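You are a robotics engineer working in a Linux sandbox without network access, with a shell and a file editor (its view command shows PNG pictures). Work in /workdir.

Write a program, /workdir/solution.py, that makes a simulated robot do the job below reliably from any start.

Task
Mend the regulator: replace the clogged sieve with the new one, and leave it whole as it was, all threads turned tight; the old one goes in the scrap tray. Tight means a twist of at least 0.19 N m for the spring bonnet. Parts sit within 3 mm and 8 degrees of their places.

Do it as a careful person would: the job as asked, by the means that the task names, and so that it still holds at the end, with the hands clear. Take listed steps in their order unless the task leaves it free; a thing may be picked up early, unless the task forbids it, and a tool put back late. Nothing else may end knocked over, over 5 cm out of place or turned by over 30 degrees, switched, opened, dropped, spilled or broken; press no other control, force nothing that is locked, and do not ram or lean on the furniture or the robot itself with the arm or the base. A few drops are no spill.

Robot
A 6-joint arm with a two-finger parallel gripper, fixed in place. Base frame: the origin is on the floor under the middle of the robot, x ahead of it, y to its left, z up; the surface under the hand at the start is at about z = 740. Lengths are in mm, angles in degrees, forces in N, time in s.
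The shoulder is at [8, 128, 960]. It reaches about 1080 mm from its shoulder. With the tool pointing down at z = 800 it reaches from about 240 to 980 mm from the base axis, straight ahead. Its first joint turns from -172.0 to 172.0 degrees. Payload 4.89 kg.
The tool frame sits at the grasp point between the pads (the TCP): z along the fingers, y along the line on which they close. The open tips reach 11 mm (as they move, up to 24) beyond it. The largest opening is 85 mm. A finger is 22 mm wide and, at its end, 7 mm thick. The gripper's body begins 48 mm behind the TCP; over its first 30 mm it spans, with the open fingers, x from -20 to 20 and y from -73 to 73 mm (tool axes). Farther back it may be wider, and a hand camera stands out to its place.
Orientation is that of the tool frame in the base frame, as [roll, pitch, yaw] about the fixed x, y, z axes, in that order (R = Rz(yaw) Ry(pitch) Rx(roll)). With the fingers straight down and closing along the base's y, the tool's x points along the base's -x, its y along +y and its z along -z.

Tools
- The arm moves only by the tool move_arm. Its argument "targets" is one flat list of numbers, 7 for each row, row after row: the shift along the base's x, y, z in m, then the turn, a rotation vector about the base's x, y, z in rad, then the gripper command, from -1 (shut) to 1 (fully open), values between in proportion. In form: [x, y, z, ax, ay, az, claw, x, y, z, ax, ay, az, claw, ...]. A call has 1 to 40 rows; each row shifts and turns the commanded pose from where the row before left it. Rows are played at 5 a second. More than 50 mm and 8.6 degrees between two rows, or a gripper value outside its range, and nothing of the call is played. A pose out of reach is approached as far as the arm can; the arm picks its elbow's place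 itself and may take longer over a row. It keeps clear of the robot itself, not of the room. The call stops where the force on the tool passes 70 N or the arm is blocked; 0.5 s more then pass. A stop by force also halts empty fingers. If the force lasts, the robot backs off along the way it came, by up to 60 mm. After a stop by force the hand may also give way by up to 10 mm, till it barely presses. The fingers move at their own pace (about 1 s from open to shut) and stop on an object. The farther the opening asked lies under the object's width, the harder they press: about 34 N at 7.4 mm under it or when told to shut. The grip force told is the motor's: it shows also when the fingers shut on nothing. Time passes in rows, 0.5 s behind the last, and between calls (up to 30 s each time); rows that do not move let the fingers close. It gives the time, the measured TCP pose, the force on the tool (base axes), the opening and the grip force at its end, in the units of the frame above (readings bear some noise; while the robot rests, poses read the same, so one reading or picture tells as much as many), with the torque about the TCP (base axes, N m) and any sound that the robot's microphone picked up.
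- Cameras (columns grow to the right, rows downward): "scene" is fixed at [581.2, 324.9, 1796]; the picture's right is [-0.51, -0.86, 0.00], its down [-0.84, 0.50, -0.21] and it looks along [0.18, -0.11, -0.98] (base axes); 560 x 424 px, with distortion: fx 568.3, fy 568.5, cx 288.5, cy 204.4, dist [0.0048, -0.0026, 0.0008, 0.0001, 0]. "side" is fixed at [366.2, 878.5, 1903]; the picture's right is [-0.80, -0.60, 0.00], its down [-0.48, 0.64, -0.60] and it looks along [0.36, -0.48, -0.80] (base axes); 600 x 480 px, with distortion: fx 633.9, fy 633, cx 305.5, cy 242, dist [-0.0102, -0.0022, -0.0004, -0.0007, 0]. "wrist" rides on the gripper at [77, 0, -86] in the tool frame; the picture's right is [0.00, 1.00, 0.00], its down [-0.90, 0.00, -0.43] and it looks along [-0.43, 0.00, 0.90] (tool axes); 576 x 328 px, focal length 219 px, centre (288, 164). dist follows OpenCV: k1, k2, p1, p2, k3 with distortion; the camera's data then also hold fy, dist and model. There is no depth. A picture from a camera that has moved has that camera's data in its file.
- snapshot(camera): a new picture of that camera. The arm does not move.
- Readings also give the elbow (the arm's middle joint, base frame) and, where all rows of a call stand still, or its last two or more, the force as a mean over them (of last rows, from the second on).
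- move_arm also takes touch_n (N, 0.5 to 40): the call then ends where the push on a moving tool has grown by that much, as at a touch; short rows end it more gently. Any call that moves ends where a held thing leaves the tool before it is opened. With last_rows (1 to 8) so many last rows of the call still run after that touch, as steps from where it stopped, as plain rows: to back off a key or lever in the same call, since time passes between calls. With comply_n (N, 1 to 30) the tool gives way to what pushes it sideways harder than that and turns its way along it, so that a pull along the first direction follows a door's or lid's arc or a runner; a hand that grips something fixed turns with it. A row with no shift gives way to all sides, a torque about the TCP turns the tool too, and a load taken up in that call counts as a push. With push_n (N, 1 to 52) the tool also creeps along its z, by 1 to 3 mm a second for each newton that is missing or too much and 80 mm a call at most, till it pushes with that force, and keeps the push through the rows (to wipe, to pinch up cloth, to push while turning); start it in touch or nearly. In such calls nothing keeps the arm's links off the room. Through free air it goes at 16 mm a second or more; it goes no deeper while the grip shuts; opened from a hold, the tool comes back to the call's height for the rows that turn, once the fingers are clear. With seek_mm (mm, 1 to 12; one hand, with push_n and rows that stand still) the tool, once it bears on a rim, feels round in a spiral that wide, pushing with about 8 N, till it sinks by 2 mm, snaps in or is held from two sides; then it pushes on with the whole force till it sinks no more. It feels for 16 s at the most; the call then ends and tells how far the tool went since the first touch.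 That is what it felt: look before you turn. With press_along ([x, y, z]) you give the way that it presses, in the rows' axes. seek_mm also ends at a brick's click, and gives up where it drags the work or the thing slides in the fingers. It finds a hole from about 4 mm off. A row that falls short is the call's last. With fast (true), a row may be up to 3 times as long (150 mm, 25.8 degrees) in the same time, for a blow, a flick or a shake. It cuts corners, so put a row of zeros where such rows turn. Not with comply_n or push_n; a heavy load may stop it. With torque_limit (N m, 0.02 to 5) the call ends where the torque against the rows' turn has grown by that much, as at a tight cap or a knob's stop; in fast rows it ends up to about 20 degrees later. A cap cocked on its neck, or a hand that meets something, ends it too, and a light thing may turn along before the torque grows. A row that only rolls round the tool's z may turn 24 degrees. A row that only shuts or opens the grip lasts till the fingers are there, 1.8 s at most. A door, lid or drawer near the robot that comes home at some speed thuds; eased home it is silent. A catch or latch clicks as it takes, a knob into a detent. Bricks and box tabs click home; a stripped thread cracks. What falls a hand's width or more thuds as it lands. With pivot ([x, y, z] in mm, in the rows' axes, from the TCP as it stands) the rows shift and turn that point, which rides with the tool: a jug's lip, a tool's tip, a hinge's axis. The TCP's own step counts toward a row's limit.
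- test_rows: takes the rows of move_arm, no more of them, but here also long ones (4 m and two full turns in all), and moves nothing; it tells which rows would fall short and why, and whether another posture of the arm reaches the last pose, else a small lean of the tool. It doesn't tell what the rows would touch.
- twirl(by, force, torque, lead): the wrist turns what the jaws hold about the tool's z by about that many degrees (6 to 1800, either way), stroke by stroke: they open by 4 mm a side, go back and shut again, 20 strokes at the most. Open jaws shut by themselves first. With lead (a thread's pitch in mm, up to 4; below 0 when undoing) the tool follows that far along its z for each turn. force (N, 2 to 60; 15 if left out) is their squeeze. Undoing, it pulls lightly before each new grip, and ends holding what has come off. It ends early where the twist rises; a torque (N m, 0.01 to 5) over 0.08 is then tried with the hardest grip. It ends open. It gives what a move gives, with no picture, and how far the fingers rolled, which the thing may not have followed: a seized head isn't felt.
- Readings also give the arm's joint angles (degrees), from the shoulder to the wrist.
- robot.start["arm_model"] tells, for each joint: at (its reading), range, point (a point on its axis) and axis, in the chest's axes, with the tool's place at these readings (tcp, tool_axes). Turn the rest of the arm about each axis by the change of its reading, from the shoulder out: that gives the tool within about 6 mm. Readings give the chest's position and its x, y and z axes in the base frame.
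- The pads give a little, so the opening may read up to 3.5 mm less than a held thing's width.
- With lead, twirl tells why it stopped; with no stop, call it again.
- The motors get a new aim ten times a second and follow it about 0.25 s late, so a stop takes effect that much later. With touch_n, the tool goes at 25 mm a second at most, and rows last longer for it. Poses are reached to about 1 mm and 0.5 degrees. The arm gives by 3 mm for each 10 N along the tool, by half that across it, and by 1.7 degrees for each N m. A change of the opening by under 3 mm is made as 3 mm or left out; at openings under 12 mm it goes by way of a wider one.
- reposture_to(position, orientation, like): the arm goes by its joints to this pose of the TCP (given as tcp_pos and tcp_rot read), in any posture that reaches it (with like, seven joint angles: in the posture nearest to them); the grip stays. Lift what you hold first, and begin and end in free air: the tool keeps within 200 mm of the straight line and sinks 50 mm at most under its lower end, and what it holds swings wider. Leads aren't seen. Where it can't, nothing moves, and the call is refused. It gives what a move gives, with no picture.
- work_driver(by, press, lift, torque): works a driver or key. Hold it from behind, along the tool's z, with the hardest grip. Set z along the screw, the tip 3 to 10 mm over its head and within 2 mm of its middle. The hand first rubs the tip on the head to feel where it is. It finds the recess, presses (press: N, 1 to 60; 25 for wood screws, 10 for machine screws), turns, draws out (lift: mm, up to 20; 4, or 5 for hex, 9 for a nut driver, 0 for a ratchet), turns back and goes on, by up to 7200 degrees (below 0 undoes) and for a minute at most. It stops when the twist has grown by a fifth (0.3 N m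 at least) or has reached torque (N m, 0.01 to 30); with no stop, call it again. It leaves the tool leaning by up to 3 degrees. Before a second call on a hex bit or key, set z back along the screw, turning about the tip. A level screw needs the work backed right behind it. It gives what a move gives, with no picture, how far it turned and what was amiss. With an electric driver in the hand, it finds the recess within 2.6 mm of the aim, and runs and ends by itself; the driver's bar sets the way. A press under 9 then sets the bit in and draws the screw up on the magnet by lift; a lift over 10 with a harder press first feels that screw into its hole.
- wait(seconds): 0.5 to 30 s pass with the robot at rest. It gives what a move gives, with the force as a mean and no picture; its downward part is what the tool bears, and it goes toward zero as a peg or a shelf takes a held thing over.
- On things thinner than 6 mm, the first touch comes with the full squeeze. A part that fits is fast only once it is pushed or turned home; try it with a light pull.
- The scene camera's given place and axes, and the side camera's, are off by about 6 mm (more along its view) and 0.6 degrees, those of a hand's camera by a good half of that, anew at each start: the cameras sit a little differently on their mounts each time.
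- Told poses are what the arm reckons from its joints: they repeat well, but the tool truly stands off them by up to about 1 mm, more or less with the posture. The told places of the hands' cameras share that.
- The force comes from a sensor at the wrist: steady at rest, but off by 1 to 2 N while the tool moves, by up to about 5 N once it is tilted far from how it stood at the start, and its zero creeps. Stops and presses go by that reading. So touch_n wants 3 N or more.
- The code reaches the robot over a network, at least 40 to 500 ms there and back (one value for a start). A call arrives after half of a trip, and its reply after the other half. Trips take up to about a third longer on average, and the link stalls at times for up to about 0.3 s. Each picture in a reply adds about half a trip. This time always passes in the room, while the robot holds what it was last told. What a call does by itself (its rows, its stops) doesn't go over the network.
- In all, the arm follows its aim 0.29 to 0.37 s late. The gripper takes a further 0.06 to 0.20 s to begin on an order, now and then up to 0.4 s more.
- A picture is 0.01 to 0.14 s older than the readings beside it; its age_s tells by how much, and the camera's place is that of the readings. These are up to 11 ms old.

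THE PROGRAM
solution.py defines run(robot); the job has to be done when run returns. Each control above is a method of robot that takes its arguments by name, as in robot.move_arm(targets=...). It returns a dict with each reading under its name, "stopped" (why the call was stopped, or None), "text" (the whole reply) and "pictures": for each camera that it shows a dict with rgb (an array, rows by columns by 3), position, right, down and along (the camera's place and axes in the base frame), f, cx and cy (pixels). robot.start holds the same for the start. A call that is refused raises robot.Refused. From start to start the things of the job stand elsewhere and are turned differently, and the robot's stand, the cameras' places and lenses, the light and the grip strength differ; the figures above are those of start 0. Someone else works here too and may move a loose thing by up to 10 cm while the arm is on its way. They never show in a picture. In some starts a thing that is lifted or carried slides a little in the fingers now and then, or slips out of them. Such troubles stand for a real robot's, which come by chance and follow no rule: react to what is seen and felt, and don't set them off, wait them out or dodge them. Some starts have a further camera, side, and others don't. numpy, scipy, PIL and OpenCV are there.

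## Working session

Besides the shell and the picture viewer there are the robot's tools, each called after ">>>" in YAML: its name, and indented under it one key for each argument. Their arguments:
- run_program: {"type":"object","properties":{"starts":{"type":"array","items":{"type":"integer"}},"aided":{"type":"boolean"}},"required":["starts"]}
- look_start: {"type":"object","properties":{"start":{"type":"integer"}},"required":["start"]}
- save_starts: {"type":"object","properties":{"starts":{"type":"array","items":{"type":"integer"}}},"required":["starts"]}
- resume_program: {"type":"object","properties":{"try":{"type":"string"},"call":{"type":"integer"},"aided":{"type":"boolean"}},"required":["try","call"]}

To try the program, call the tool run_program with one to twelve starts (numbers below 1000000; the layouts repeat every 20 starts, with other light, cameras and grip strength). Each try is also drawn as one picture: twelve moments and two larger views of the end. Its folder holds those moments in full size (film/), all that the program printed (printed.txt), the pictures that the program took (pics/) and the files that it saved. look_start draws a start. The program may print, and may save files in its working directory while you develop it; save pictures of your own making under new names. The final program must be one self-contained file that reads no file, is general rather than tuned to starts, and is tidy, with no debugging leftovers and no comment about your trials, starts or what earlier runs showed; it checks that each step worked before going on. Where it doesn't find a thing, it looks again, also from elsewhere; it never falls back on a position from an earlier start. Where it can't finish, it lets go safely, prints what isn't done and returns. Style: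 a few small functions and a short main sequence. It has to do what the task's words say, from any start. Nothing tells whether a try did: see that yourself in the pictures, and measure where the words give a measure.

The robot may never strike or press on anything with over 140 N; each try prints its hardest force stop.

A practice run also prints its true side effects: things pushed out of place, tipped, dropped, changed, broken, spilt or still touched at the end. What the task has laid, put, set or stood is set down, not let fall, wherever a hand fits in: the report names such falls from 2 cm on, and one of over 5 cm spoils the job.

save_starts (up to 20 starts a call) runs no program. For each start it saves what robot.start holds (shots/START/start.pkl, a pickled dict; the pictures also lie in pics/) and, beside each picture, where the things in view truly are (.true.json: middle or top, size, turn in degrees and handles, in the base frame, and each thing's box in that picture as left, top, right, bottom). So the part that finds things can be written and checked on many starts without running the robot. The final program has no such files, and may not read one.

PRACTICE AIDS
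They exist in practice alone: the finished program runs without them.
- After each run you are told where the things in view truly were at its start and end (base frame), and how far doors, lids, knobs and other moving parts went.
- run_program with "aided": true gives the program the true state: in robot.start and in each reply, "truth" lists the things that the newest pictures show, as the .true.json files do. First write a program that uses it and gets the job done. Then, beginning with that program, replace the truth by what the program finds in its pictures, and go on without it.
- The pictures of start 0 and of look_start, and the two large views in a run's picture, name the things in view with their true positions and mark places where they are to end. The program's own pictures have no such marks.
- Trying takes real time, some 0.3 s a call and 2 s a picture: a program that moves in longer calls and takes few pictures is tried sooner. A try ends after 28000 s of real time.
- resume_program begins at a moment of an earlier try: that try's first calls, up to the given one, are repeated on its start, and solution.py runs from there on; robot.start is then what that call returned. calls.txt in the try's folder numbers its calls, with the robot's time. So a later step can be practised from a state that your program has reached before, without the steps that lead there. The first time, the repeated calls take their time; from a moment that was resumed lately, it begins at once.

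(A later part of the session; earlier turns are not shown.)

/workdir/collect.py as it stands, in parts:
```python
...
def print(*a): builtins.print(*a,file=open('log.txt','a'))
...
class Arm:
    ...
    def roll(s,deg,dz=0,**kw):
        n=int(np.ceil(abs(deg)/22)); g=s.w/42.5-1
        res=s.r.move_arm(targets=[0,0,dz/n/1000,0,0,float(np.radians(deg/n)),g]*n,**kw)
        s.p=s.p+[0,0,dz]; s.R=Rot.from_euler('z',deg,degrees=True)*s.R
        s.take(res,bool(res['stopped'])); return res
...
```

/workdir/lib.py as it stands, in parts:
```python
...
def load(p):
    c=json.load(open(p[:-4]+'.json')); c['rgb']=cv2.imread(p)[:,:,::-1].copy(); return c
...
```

View /workdir/v/a.png

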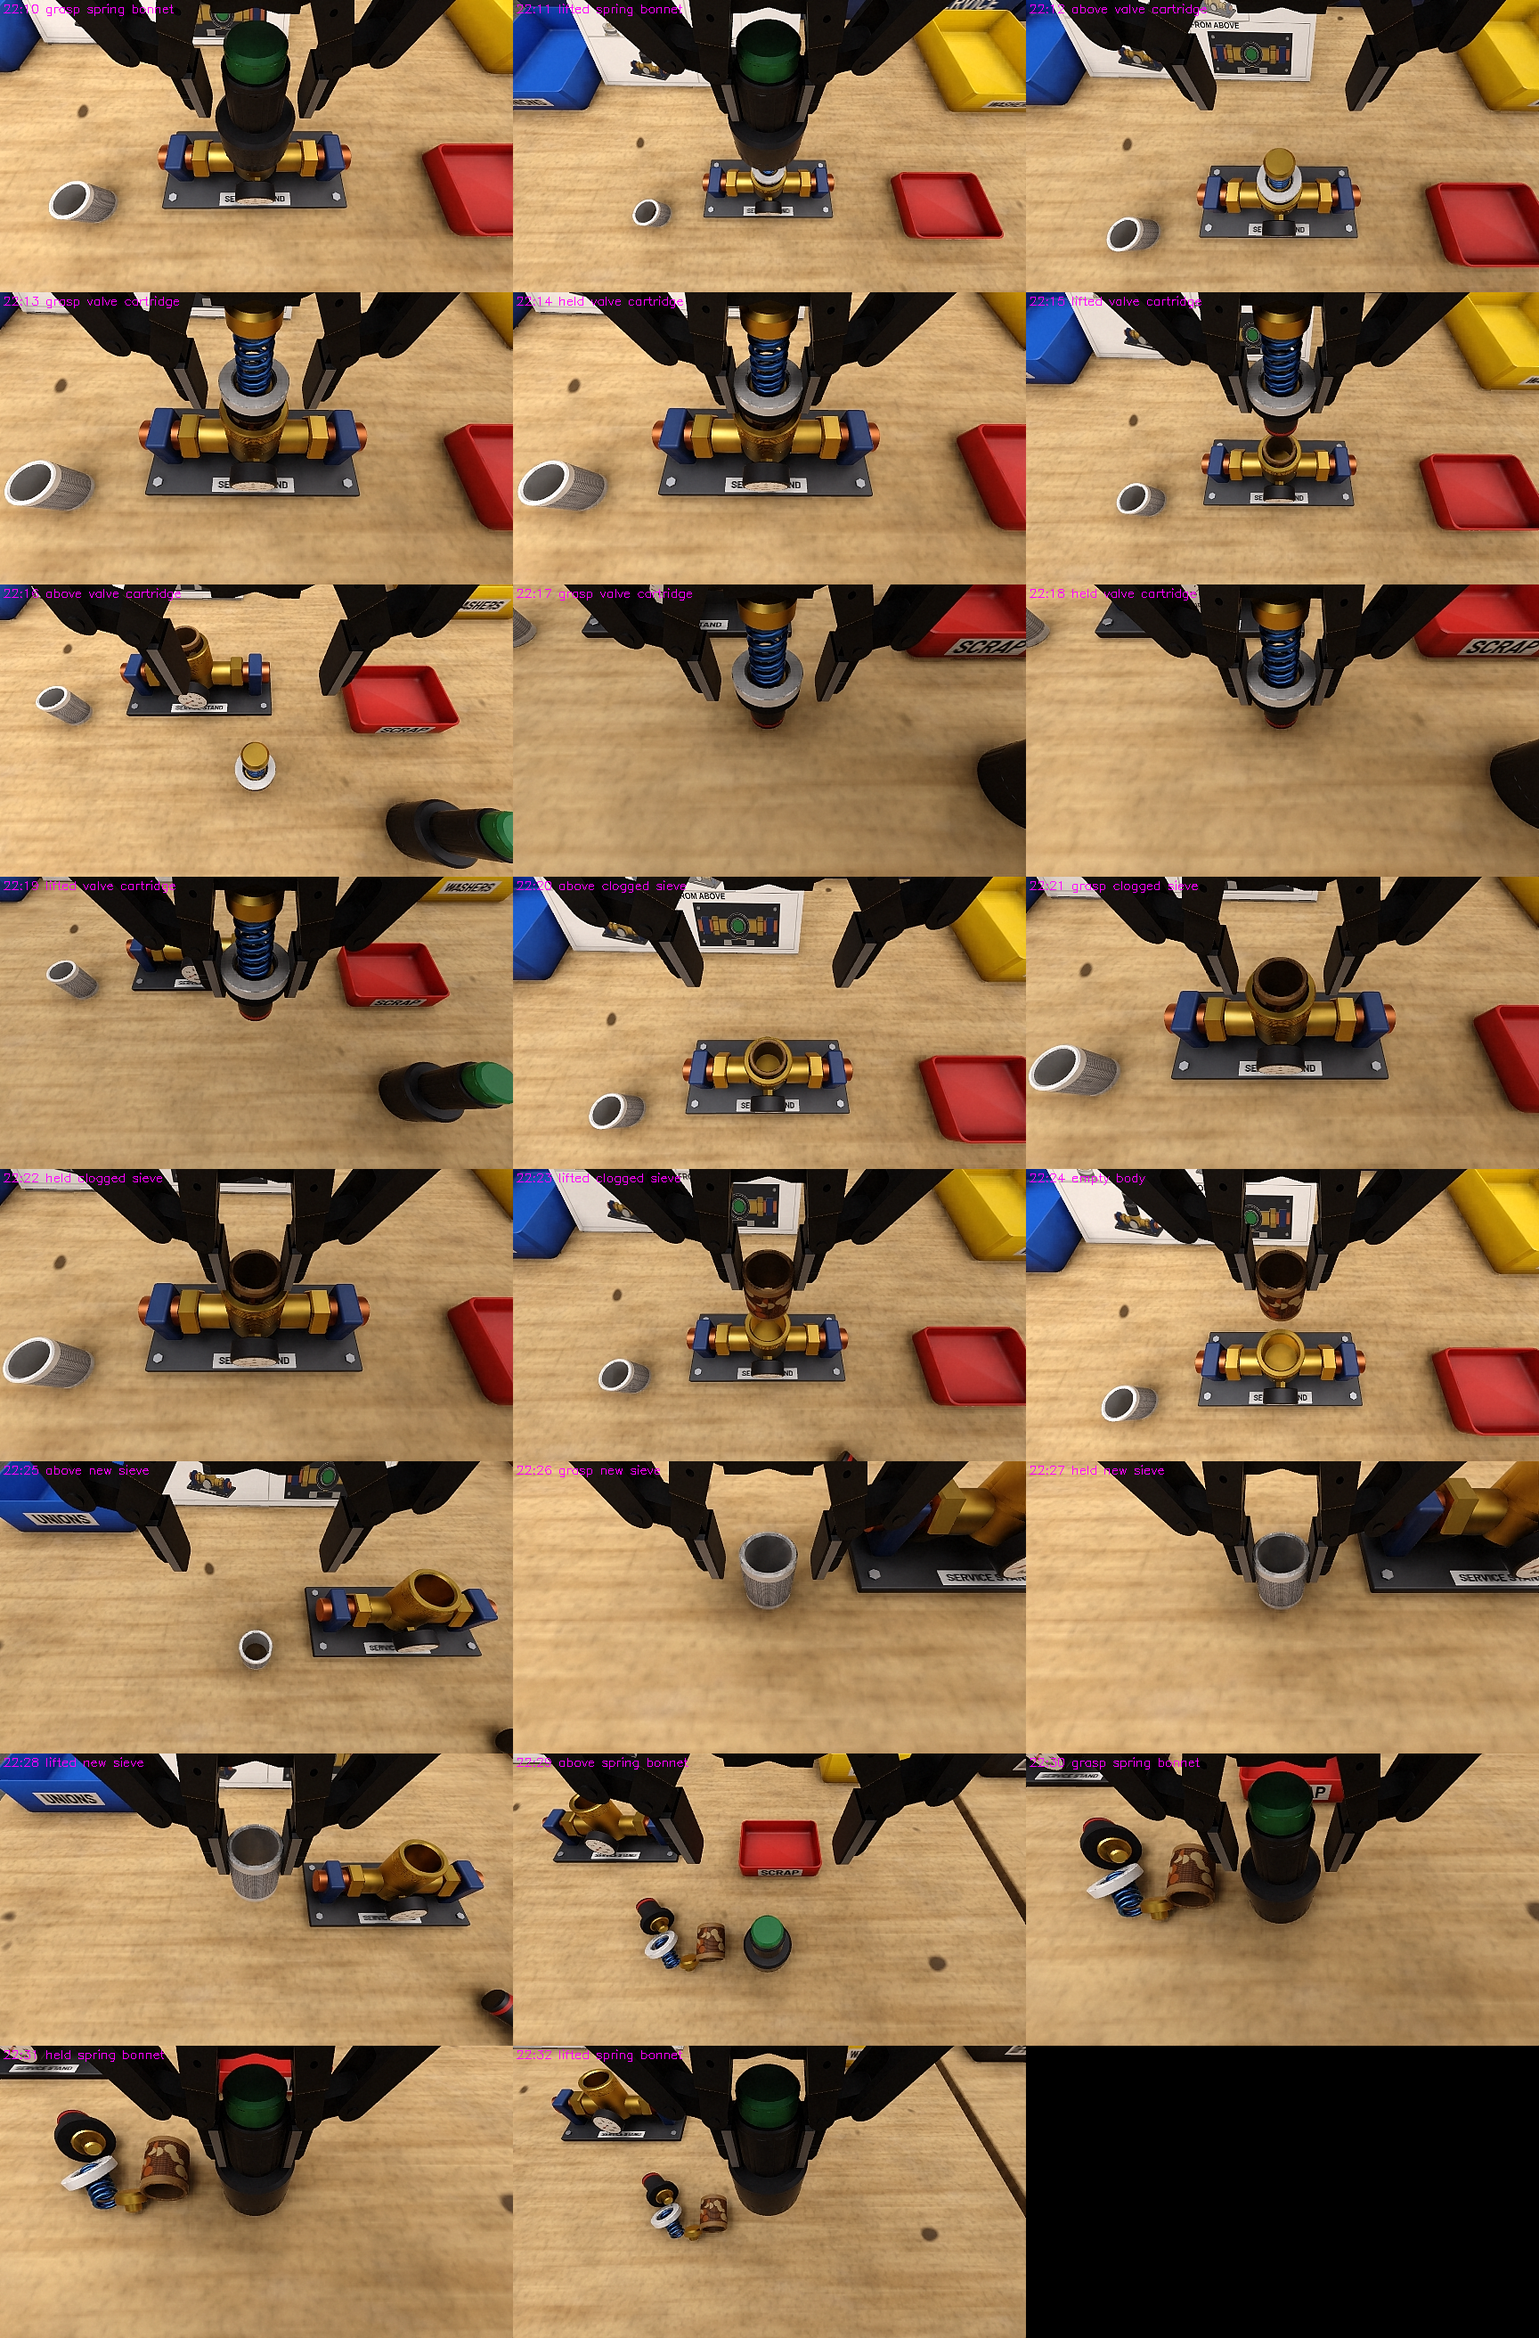

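View /workdir/v/b.png

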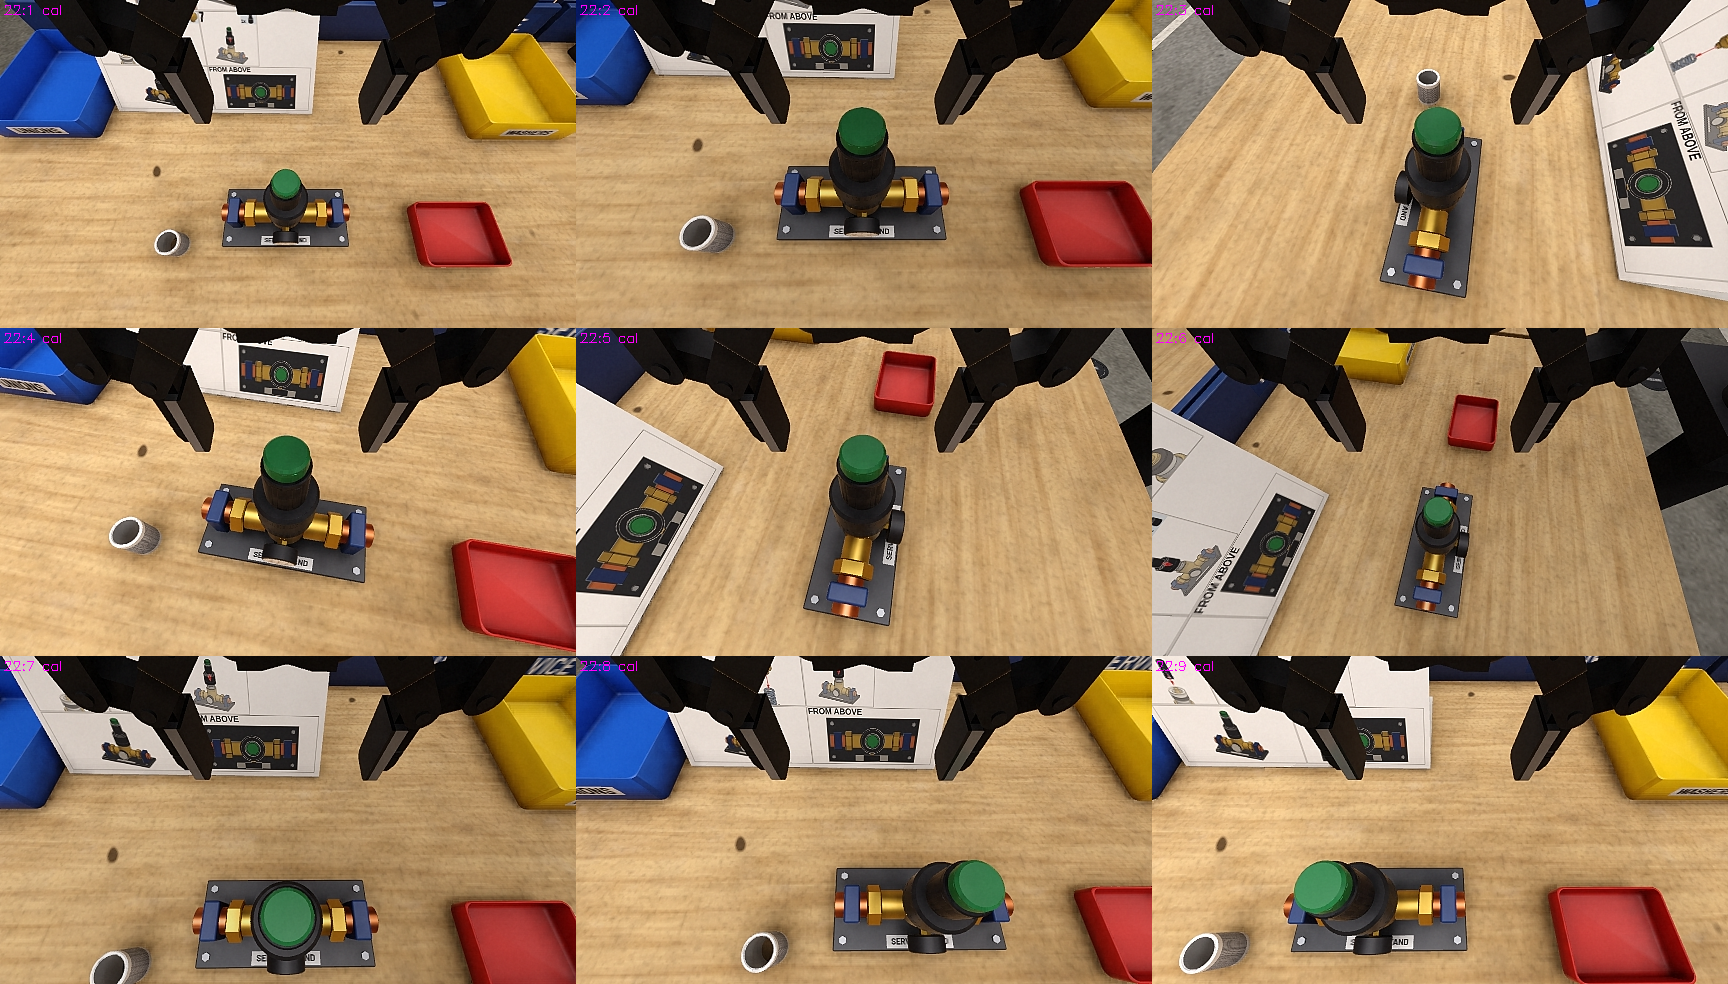

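```bash
cd /workdir && cat > dev.py <<'E'
import pickle,glob,numpy as np,cv2
from scipy.optimize import least_squares
from scipy.spatial.transform import Rotation as Rot
A=lambda x:np.asarray(x,float)
RUNS=sorted(glob.glob('runs/012_*'))
def data(r): return pickle.load(open(r+'/data.pkl','rb'))
def cam(p,m):
    ax=np.array([p['right'],p['down'],p['along']])
    return A(p['position'])+m[:3]@ax, Rot.from_rotvec(np.radians(m[3:6])).as_matrix()@ax
def proj(p,m,P):
    o,ax=cam(p,m); q=(A(P)-o)@ax.T
    return q[...,:2]/q[...,2:]*p['f']+[p['cx'],p['cy']]
def circle(c,r,n=48):
    t=np.linspace(0,2*np.pi,n,endpoint=False); return A(c)+r*np.c_[np.cos(t),np.sin(t),0*t]
E
cat > t1.py <<'E'
from dev import *
import sys
def green_contour(p,guess):
    im=p['rgb'].astype(np.float32); t=np.median(im[200:].reshape(-1,3)[::7] if False else im[:130].reshape(-1,3),0)
    im=im/t*[215,175,120]
    g=im[...,1]-(im[...,0]*.58+im[...,2]*.42)
    g=cv2.resize(g,None,fx=4,fy=4,interpolation=cv2.INTER_CUBIC)
    n,lab,st,ce=cv2.connectedComponentsWithStats((g>24).astype(np.uint8))
    k=min([i for i in range(1,n) if st[i,4]>3000],key=lambda i:np.linalg.norm(ce[i]/4-guess))
    return (ce[k]+.5)/4-.5,st[k,4]/16
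def sil(p,m,xy,r,z0,z1):
    uv=proj(p,m,np.r_[circle([*xy,z0],r),circle([*xy,z1],r)])
    h=cv2.convexHull(uv.astype(np.float32),returnPoints=False)[:,0]; q=uv[h]; n=np.roll(q,-1,0)
    cr=q[:,0]*n[:,1]-q[:,1]*n[:,0]; a=cr.sum()/2
    return ((q+n)*cr[:,None]).sum(0)/(6*a),abs(a)
M={}
for r in RUNS:
    D=data(r); C=[d for d in D if d['tag']=='cal']; reg=A([t for t in D[0]['truth'] if t['name']=='spring bonnet'][0]['centre'][:2])
    obs=[green_contour(d['pic'],proj(d['pic'],np.zeros(6),[*reg,912])) for d in C]
    def res(x):
        o=[]
        for d,(c,a) in zip(C,obs):
            c2,a2=sil(d['pic'],x[:6],x[6:8],x[8],x[9],916.5); o+=list(c2-c)+[(np.sqrt(a2)-np.sqrt(a))]
        return np.r_[A(o)/.3,x[:3]/3,x[3:6]/.35]
    s=least_squares(res,np.r_[np.zeros(6),reg,15,903],diff_step=None,x_scale=1)
    print(r[-7:],s.x[:6].round(2),(s.x[6:8]-reg).round(2),s.x[8:].round(2),np.sqrt(np.mean(s.fun[:-6]**2))*.3)
    M[r]=s.x[:8]
pickle.dump(M,open('mounts.pkl','wb'))
E
python3 t1.py; python3 - <<'E'
import pickle,glob,json
for s in range(20):
    st=pickle.load(open(f'/workdir/shots/{s}/start.pkl','rb'))
    T={t['name']:t for f in glob.glob(f'/workdir/shots/{s}/pics/*.true.json') for t in (lambda j:j if isinstance(j,list) else j.get('things',j))(json.load(open(f)))}
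    print(s,st['tcp_pos'],st['tcp_rot'],T['new sieve']['centre'],T['spring bonnet']['centre'],st['arm_model'][0] if isinstance(st['arm_model'],list) else '')
E
```

```text
start20 [ 1.04 -0.57 -2.75  0.    0.21 -0.17] [-0.57 -0.48] [ 15.32 908.92] 0.236068544668253
start21 [-4.29 -0.21 -1.03  0.12 -0.51  0.15] [0.38 0.16] [ 15.6  909.68] 0.2013285669683488
start22 [ 0.07 -1.12 -7.49 -0.01  0.37  0.17] [0.78 0.18] [ 15.39 908.31] 0.125514766723105
start23 [ 1.86  0.06  3.45 -0.15  0.02 -0.25] [ 0.11 -0.45] [ 15.46 908.32] 0.17484571461372053
start25 [-0.4  -2.47 -1.89  0.39 -0.4   0.15] [-0.1  -0.82] [ 15.71 909.19] 0.19823516878680794
start26 [1.84 1.05 6.57 0.17 0.02 0.38] [-0.88  0.01] [ 15.41 908.71] 0.2924584033303017
start28 [-2.72  3.48 -1.88 -0.18 -0.15  0.37] [-0.51 -0.48] [ 15.43 909.81] 0.2975836882009843
start31 [-3.49 -0.09  2.19  0.21  0.09 -0.4 ] [-0.6  -0.68] [ 15.36 908.09] 0.2191714629632748
start34 [ 0.33 -0.62 -9.26 -0.09  0.17  0.22] [-0.19  0.57] [ 15.41 909.35] 0.30656677576672436
start37 [-2.69  3.83 -2.32  0.38 -0.2   0.03] [ 0.09 -0.9 ] [ 15.5  909.25] 0.23987176079205713
0 [467.8, 308.7, 1182.5] [-180.0, 0.0, 179.9] [849.0, 489.0, 762.0] [780.0, 290.0, 865.0] 
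1 [525.3, 195.5, 1113.3] [-180.0, 0.0, 179.9] [737.0, 724.0, 762.0] [730.0, 440.0, 865.0] 
2 [569.5, -146.0, 1169.8] [180.0, 0.0, -180.0] [634.0, 567.0, 762.0] [680.0, 390.0, 865.0] 
3 [394.7, 483.2, 1113.8] [180.0, 0.0, -180.0] [539.0, 440.0, 762.0] [680.0, 290.0, 865.0] 
4 [553.5, -90.4, 1149.5] [-179.8, 0.1, 180.0] [688.0, 526.0, 762.0] [730.0, 390.0, 865.0] 
5 [545.3, -130.9, 1190.7] [-180.0, 0.0, 180.0] [712.0, 624.0, 762.0] [730.0, 390.0, 865.0] 
6 [403.3, -186.3, 1140.1] [-179.9, 0.0, 180.0] [483.0, 246.0, 762.0] [680.0, 290.0, 865.0] 
7 [530.5, -182.0, 1134.5] [-179.9, 0.2, 179.9] [766.0, 602.0, 762.0] [730.0, 290.0, 865.0] 
8 [437.8, 349.4, 1177.4] [-180.0, 0.0, 180.0] [573.0, 696.0, 762.0] [780.0, 340.0, 865.0] 
9 [521.9, 84.3, 1122.2] [179.9, 0.0, 180.0] [605.0, 608.0, 762.0] [680.0, 390.0, 865.0] 
10 [409.1, 166.6, 1185.2] [180.0, 0.0, 180.0] [633.0, 781.0, 762.0] [680.0, 490.0, 865.0] 
11 [252.2, 379.7, 1178.8] [-180.0, 0.0, 180.0] [516.0, 395.0, 762.0] [680.0, 390.0, 865.0] 
12 [369.0, 468.0, 1139.4] [-179.9, -0.1, -179.9] [527.0, 650.0, 762.0] [680.0, 590.0, 865.0] 
13 [430.5, 475.9, 1095.6] [180.0, 0.0, -180.0] [660.0, 617.0, 762.0] [730.0, 440.0, 865.0] 
14 [537.8, -158.8, 1192.9] [180.0, 0.1, 180.0] [698.0, 546.0, 762.0] [680.0, 390.0, 865.0] 
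15 [342.0, 311.6, 1124.2] [-180.0, 0.0, -180.0] [789.0, 584.0, 762.0] [680.0, 440.0, 865.0] 
16 [430.5, 83.2, 1178.1] [-179.9, 0.0, -180.0] [573.0, 682.0, 762.0] [680.0, 440.0, 865.0] 
17 [552.4, -95.5, 1115.3] [-180.0, -0.1, 180.0] [766.0, 533.0, 762.0] [730.0, 340.0, 865.0] 
18 [423.1, 185.2, 1149.6] [180.0, 0.1, 180.0] [751.0, 296.0, 762.0] [680.0, 190.0, 865.0] 
19 [535.0, 126.5, 1100.1] [180.0, 0.0, 180.0] [442.0, 423.0, 762.0] [680.0, 390.0, 865.0] 
```

```bash
cd /workdir && cat > t2.py <<'E'
from dev import *
import sys
M=pickle.load(open('mounts.pkl','rb'))
PROF={'spring bonnet':[(28.5,0,48),(17.5,48,96),(15.5,96,104)],
'valve cartridge':[(13,0,37),(20.5,37,45),(20.25,45,53),(9.5,53,88),(12,88,97)],
'new sieve':[(17.5,0,45),(14,45,45)],'clogged sieve':[(17.5,0,45),(14,45,45)]}
ims=[]
r=RUNS[int(sys.argv[1])]
for d in data(r):
    w=d['tag'].split(' ',1)
    if w[0] in('grasp','above','lifted') and (w[0]!='lifted' or 'cart' in w[1]):
        t=[t for t in d['truth'] if t['name']==w[1]]
        if not t: continue
        t=t[0]; foot=A([*t['centre'][:2],t['foot_top_z'][0]])
        if w[0]=='lifted' and len(ims)>5: continue
        p=d['pic']; c=proj(p,M[r],foot+[0,0,50 if 'sieve' not in w[1] else 25]); S=4 if w[0]!='above' else 6; H=560//S//2; Wd=320//S//2
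        x0,y0=int(c[0])-Wd,int(c[1])-H-(18 if w[0]!='above' and 'sieve' not in w[1] else 0)*-1
        im=cv2.warpAffine(p['rgb'][:,:,::-1],np.float32([[S,0,-x0*S],[0,S,-y0*S]]),(320,560),flags=cv2.INTER_CUBIC)
        im=(255*(im/255.)**.6).astype(np.uint8)
        for rr,z0,z1 in PROF[w[1]]:
            for z in(z0,z1):
                for u in (proj(p,M[r],circle(foot+[0,0,z],rr,36))-[x0,y0])*S: cv2.circle(im,(int(round(u[0])),int(round(u[1]))),1,(255,0,255),-1)
        ims.append(im[::-1,::-1])
while len(ims)%6: ims.append(ims[0]*0)
cv2.imwrite('v/a.png',np.vstack([np.hstack(ims[i:i+6]) for i in range(0,len(ims),6)]))
E
python3 t2.py 2
```

```text
(no output)
```

View /workdir/v/a.png

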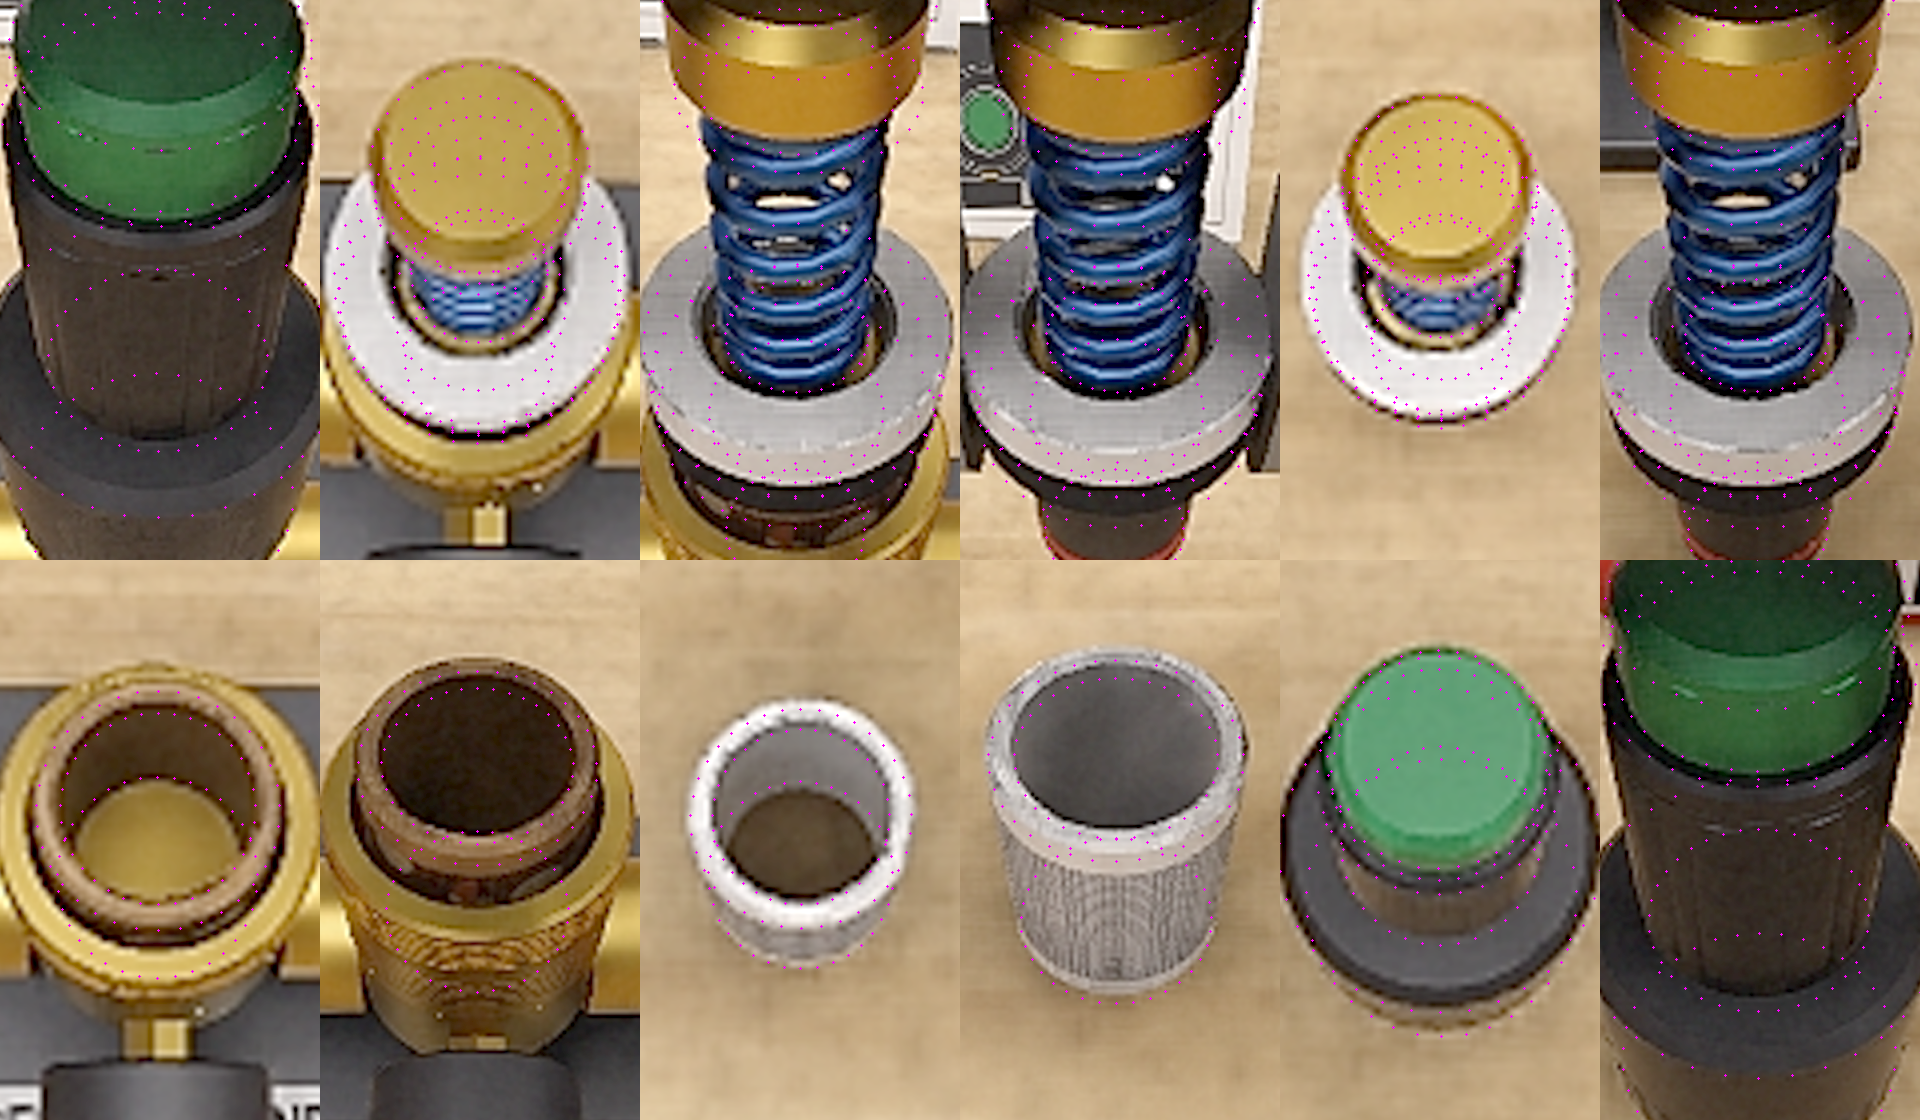

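```bash
cd /workdir && cat > t3.py <<'E'
from dev import *
import matplotlib; matplotlib.use('Agg'); import matplotlib.pyplot as plt
M=pickle.load(open('mounts.pkl','rb'))
PROF={'spring bonnet':[(28,0,44,'dark'),(17.5,44,95,'dark'),(15.5,95,103,'green')],
'valve cartridge':[(13,6,37,'dark'),(20.5,37,45,'dark'),(20.25,45,53,'white'),(13,53,53,'x'),(9.5,53,90,'blue'),(12,90,97,'brass')],
'new sieve':[(17.5,0,45,'mesh'),(17.5,45,45,'white'),(14,45,45,'inner')],'clogged sieve':[(17.5,0,45,'brown'),(14,45,45,'binner')]}
def feat(rgb,t):
    x=np.log((cv2.GaussianBlur(rgb.astype(np.float32),(0,0),.7)/t*[200,170,120]+6)/A([206,176,126]))
    return np.dstack([x[...,1],x[...,0]-x[...,1],x[...,2]-x[...,1]])
S={}
for r in RUNS:
    D=data(r); t=np.median(np.concatenate([d['pic']['rgb'][:130].reshape(-1,3) for d in D if d['tag']=='cal']),0)
    print(r,t)
    for d in D:
        w=d['tag'].split(' ',1)
        if w[0] in('grasp','above','lifted'):
            T=[q for q in d['truth'] if q['name']==w[1]]
            if not T or T[0]['tilt']>2: continue
            T=T[0]; foot=A([*T['centre'][:2],T['foot_top_z'][0]]); p=d['pic']; F=feat(p['rgb'],t)
            if w[1]=='clogged sieve' and w[0]!='lifted': prof=[(17.5,35,45,'brown'),(14,45,45,'binner')]
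            elif w[1]=='valve cartridge' and foot[2]<801 and foot[2]>790: prof=PROF[w[1]][1:]
            else: prof=PROF[w[1]]
            lab=np.zeros(F.shape[:2],np.uint8)
            for k,(rr,z0,z1,c) in enumerate(prof):
                uv=proj(p,M[r],np.r_[circle(foot+[0,0,z0],rr),circle(foot+[0,0,z1],rr)])
                cv2.fillConvexPoly(lab,cv2.convexHull((uv*16).astype(np.int32)),k+1,shift=4)
            for k,(rr,z0,z1,c) in enumerate(prof):
                m=cv2.erode((lab==k+1).astype(np.uint8),np.ones((3,3)))>0; v=F[m]
                if len(v): S.setdefault(c,[]).append(v[np.random.randint(len(v),size=60)])
            if w[0]!='lifted' and w[1]=='new sieve':
                v=F[:130,150:400][cv2.dilate(lab,np.ones((9,9)))[:130,150:400]==0]; S.setdefault('table',[]).append(v[np.random.randint(len(v),size=300)])
        if d['tag']=='cal':
            F=feat(d['pic']['rgb'],t); T=[q for q in D[0]['truth'] if q['name']=='scrap'][0]
            uv=proj(d['pic'],M[r],A(T['top'])+np.random.uniform(-1,1,(30,3))*[45,60,0]+[0,0,12]).round().astype(int)
            uv=uv[(uv[:,0]>=0)&(uv[:,0]<576)&(uv[:,1]>=0)&(uv[:,1]<200)]; S.setdefault('red',[]).append(F[uv[:,1],uv[:,0]])
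fig,ax=plt.subplots(1,3,figsize=(19,7))
col=dict(dark='k',green='g',white='c',blue='b',brass='gold',mesh='gray',inner='violet',brown='brown',binner='olive',table='orange',red='r')
for c,v in S.items():
    if c=='x': continue
    v=np.concatenate(v); print(c,len(v),np.median(v,0).round(2),np.percentile(v,5,0).round(2),np.percentile(v,95,0).round(2))
    v=v[np.random.randint(len(v),size=700)]
    for a,(i,j) in zip(ax,((1,2),(0,2),(0,1))): a.scatter(v[:,i],v[:,j],s=3,c=col[c],label=c); a.set_xlabel('luv'[i]); a.set_ylabel('luv'[j]); a.grid(True)
ax[0].legend(markerscale=4); plt.tight_layout(); plt.savefig('v/a.png',dpi=90)
E
python3 t3.py
```

```text
Traceback (most recent call last):
  File "/workdir/t3.py", line 2, in <module>
    import matplotlib; matplotlib.use('Agg'); import matplotlib.pyplot as plt
    ^^^^^^^^^^^^^^^^^
ModuleNotFoundError: No module named 'matplotlib'
```

View /workdir/v/a.png

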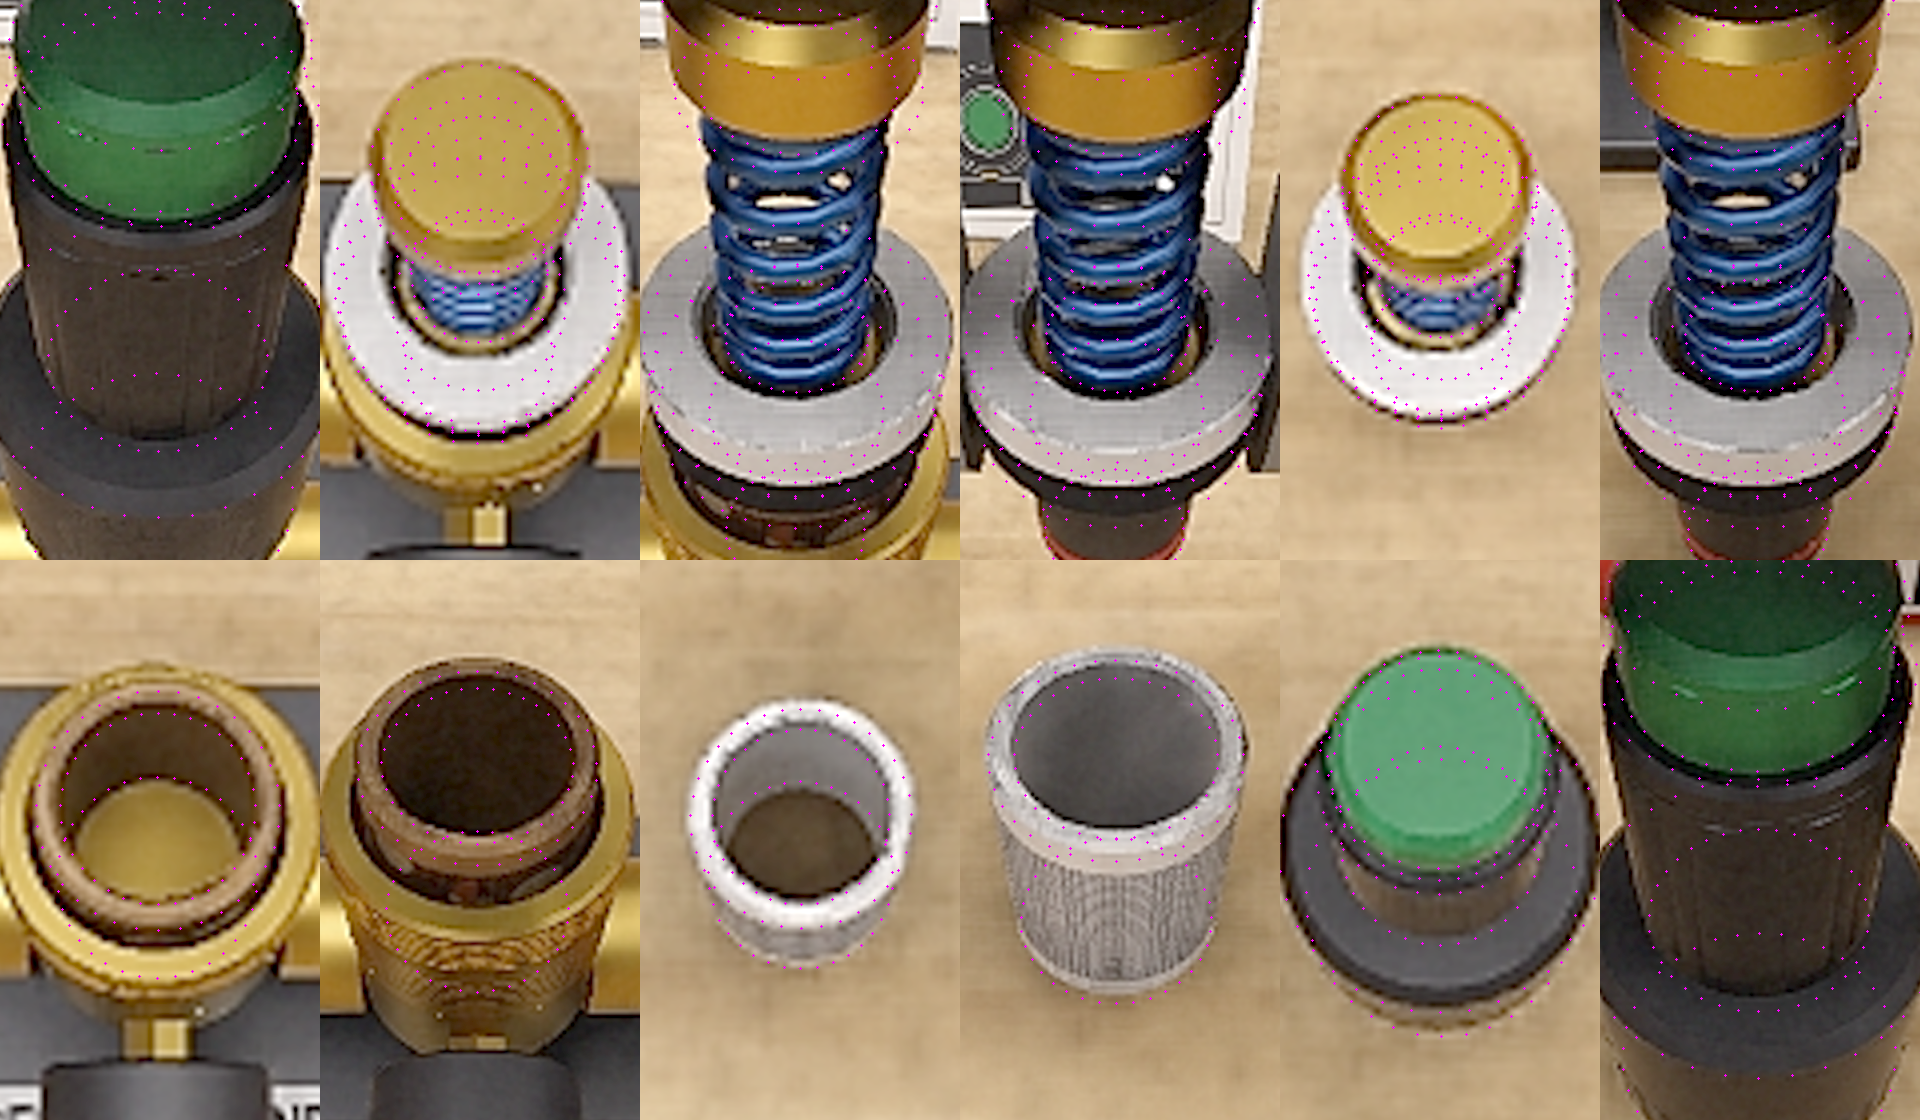

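```bash
cd /workdir && python3 - <<'E'
s=open('t3.py').read()
s=s.replace("import matplotlib; matplotlib.use('Agg'); import matplotlib.pyplot as plt\n","")
s=s[:s.index("fig,ax")]+'''
col=dict(dark=(0,0,0),green=(0,170,0),white=(255,200,0),blue=(255,0,0),brass=(0,215,255),mesh=(130,130,130),inner=(230,130,230),brown=(30,60,150),binner=(0,128,128),table=(0,130,255),red=(0,0,255))
R=[(-3.2,.8),(-1.2,1.6),(-1.6,1.6)]
P=[np.full((520,520,3),255,np.uint8) for _ in range(3)]
px=lambda v,i:((v-R[i][0])/(R[i][1]-R[i][0])*520).astype(int)
PAIRS=((1,2),(0,2),(0,1))
for im,(i,j) in zip(P,PAIRS):
    for g in np.arange(-3,2,.5):
        a=int(px(A(g),i)); b=519-int(px(A(g),j)); cv2.line(im,(a,0),(a,519),(220,220,220)); cv2.line(im,(0,b),(519,b),(220,220,220)); cv2.putText(im,str(g),(a,512),0,.35,(0,0,0)); cv2.putText(im,str(g),(0,b),0,.35,(0,0,0))
    cv2.putText(im,'luv'[i]+' - '+'luv'[j],(230,15),0,.5,(0,0,0))
for c,v in S.items():
    if c=='x': continue
    v=np.concatenate(v); print(c,len(v),np.median(v,0).round(2),np.percentile(v,5,0).round(2),np.percentile(v,95,0).round(2))
    v=v[np.random.randint(len(v),size=600)]
    for im,(i,j) in zip(P,PAIRS):
        for a,b in zip(px(v[:,i],i),519-px(v[:,j],j)): cv2.circle(im,(int(a),int(b)),1,col[c],-1)
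cv2.imwrite('v/a.png',np.hstack(P))
'''
open('t3.py','w').write(s)
E
python3 t3.py
```

```text
runs/012_start20 [188. 155. 106.]
runs/012_start21 [161. 125.  79.]
runs/012_start22 [190. 151. 104.]
runs/012_start23 [206. 169. 114.]
runs/012_start25 [210. 169. 114.]
runs/012_start26 [213. 149.  96.]
runs/012_start28 [196. 165. 113.]
runs/012_start31 [162. 131.  82.]
runs/012_start34 [204. 160. 105.]
runs/012_start37 [143. 116.  81.]
red 1525 [-0.89  0.84  0.3 ] [-2.39  0.62 -0.02] [-0.57  1.79  0.36]
dark 10080 [-1.91  0.04  0.12] [-2.58 -0.19 -0.12] [-1.08  0.41  0.4 ]
green 2880 [-1.35 -0.86 -0.16] [-2.53 -1.14 -0.51] [-0.17 -0.4   0.09]
white 5160 [-0.14 -0.18  0.34] [-1.13 -0.2   0.25] [ 0.33 -0.1   0.4 ]
blue 3720 [-1.26 -0.56  0.84] [-2.62 -0.94  0.37] [-0.51 -0.12  1.15]
brass 3720 [-0.68  0.15 -0.68] [-2.54 -0.01 -1.44] [-0.04  0.42  0.13]
brown 1800 [-1.05  0.2  -0.2 ] [-2.21  0.07 -0.53] [-0.34  0.56 -0.02]
binner 1800 [-2.41  0.22 -0.17] [-2.87  0.07 -0.84] [-0.45  0.36  0.06]
mesh 1440 [-0.48 -0.09  0.26] [-0.88 -0.13  0.16] [-0.12 -0.03  0.32]
inner 1440 [-1.34 -0.08  0.24] [-1.85 -0.18 -0.13] [-0.76  0.14  0.35]
table 4800 [-0.05 -0.   -0.01] [-0.46 -0.04 -0.07] [0.1  0.03 0.04]
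```

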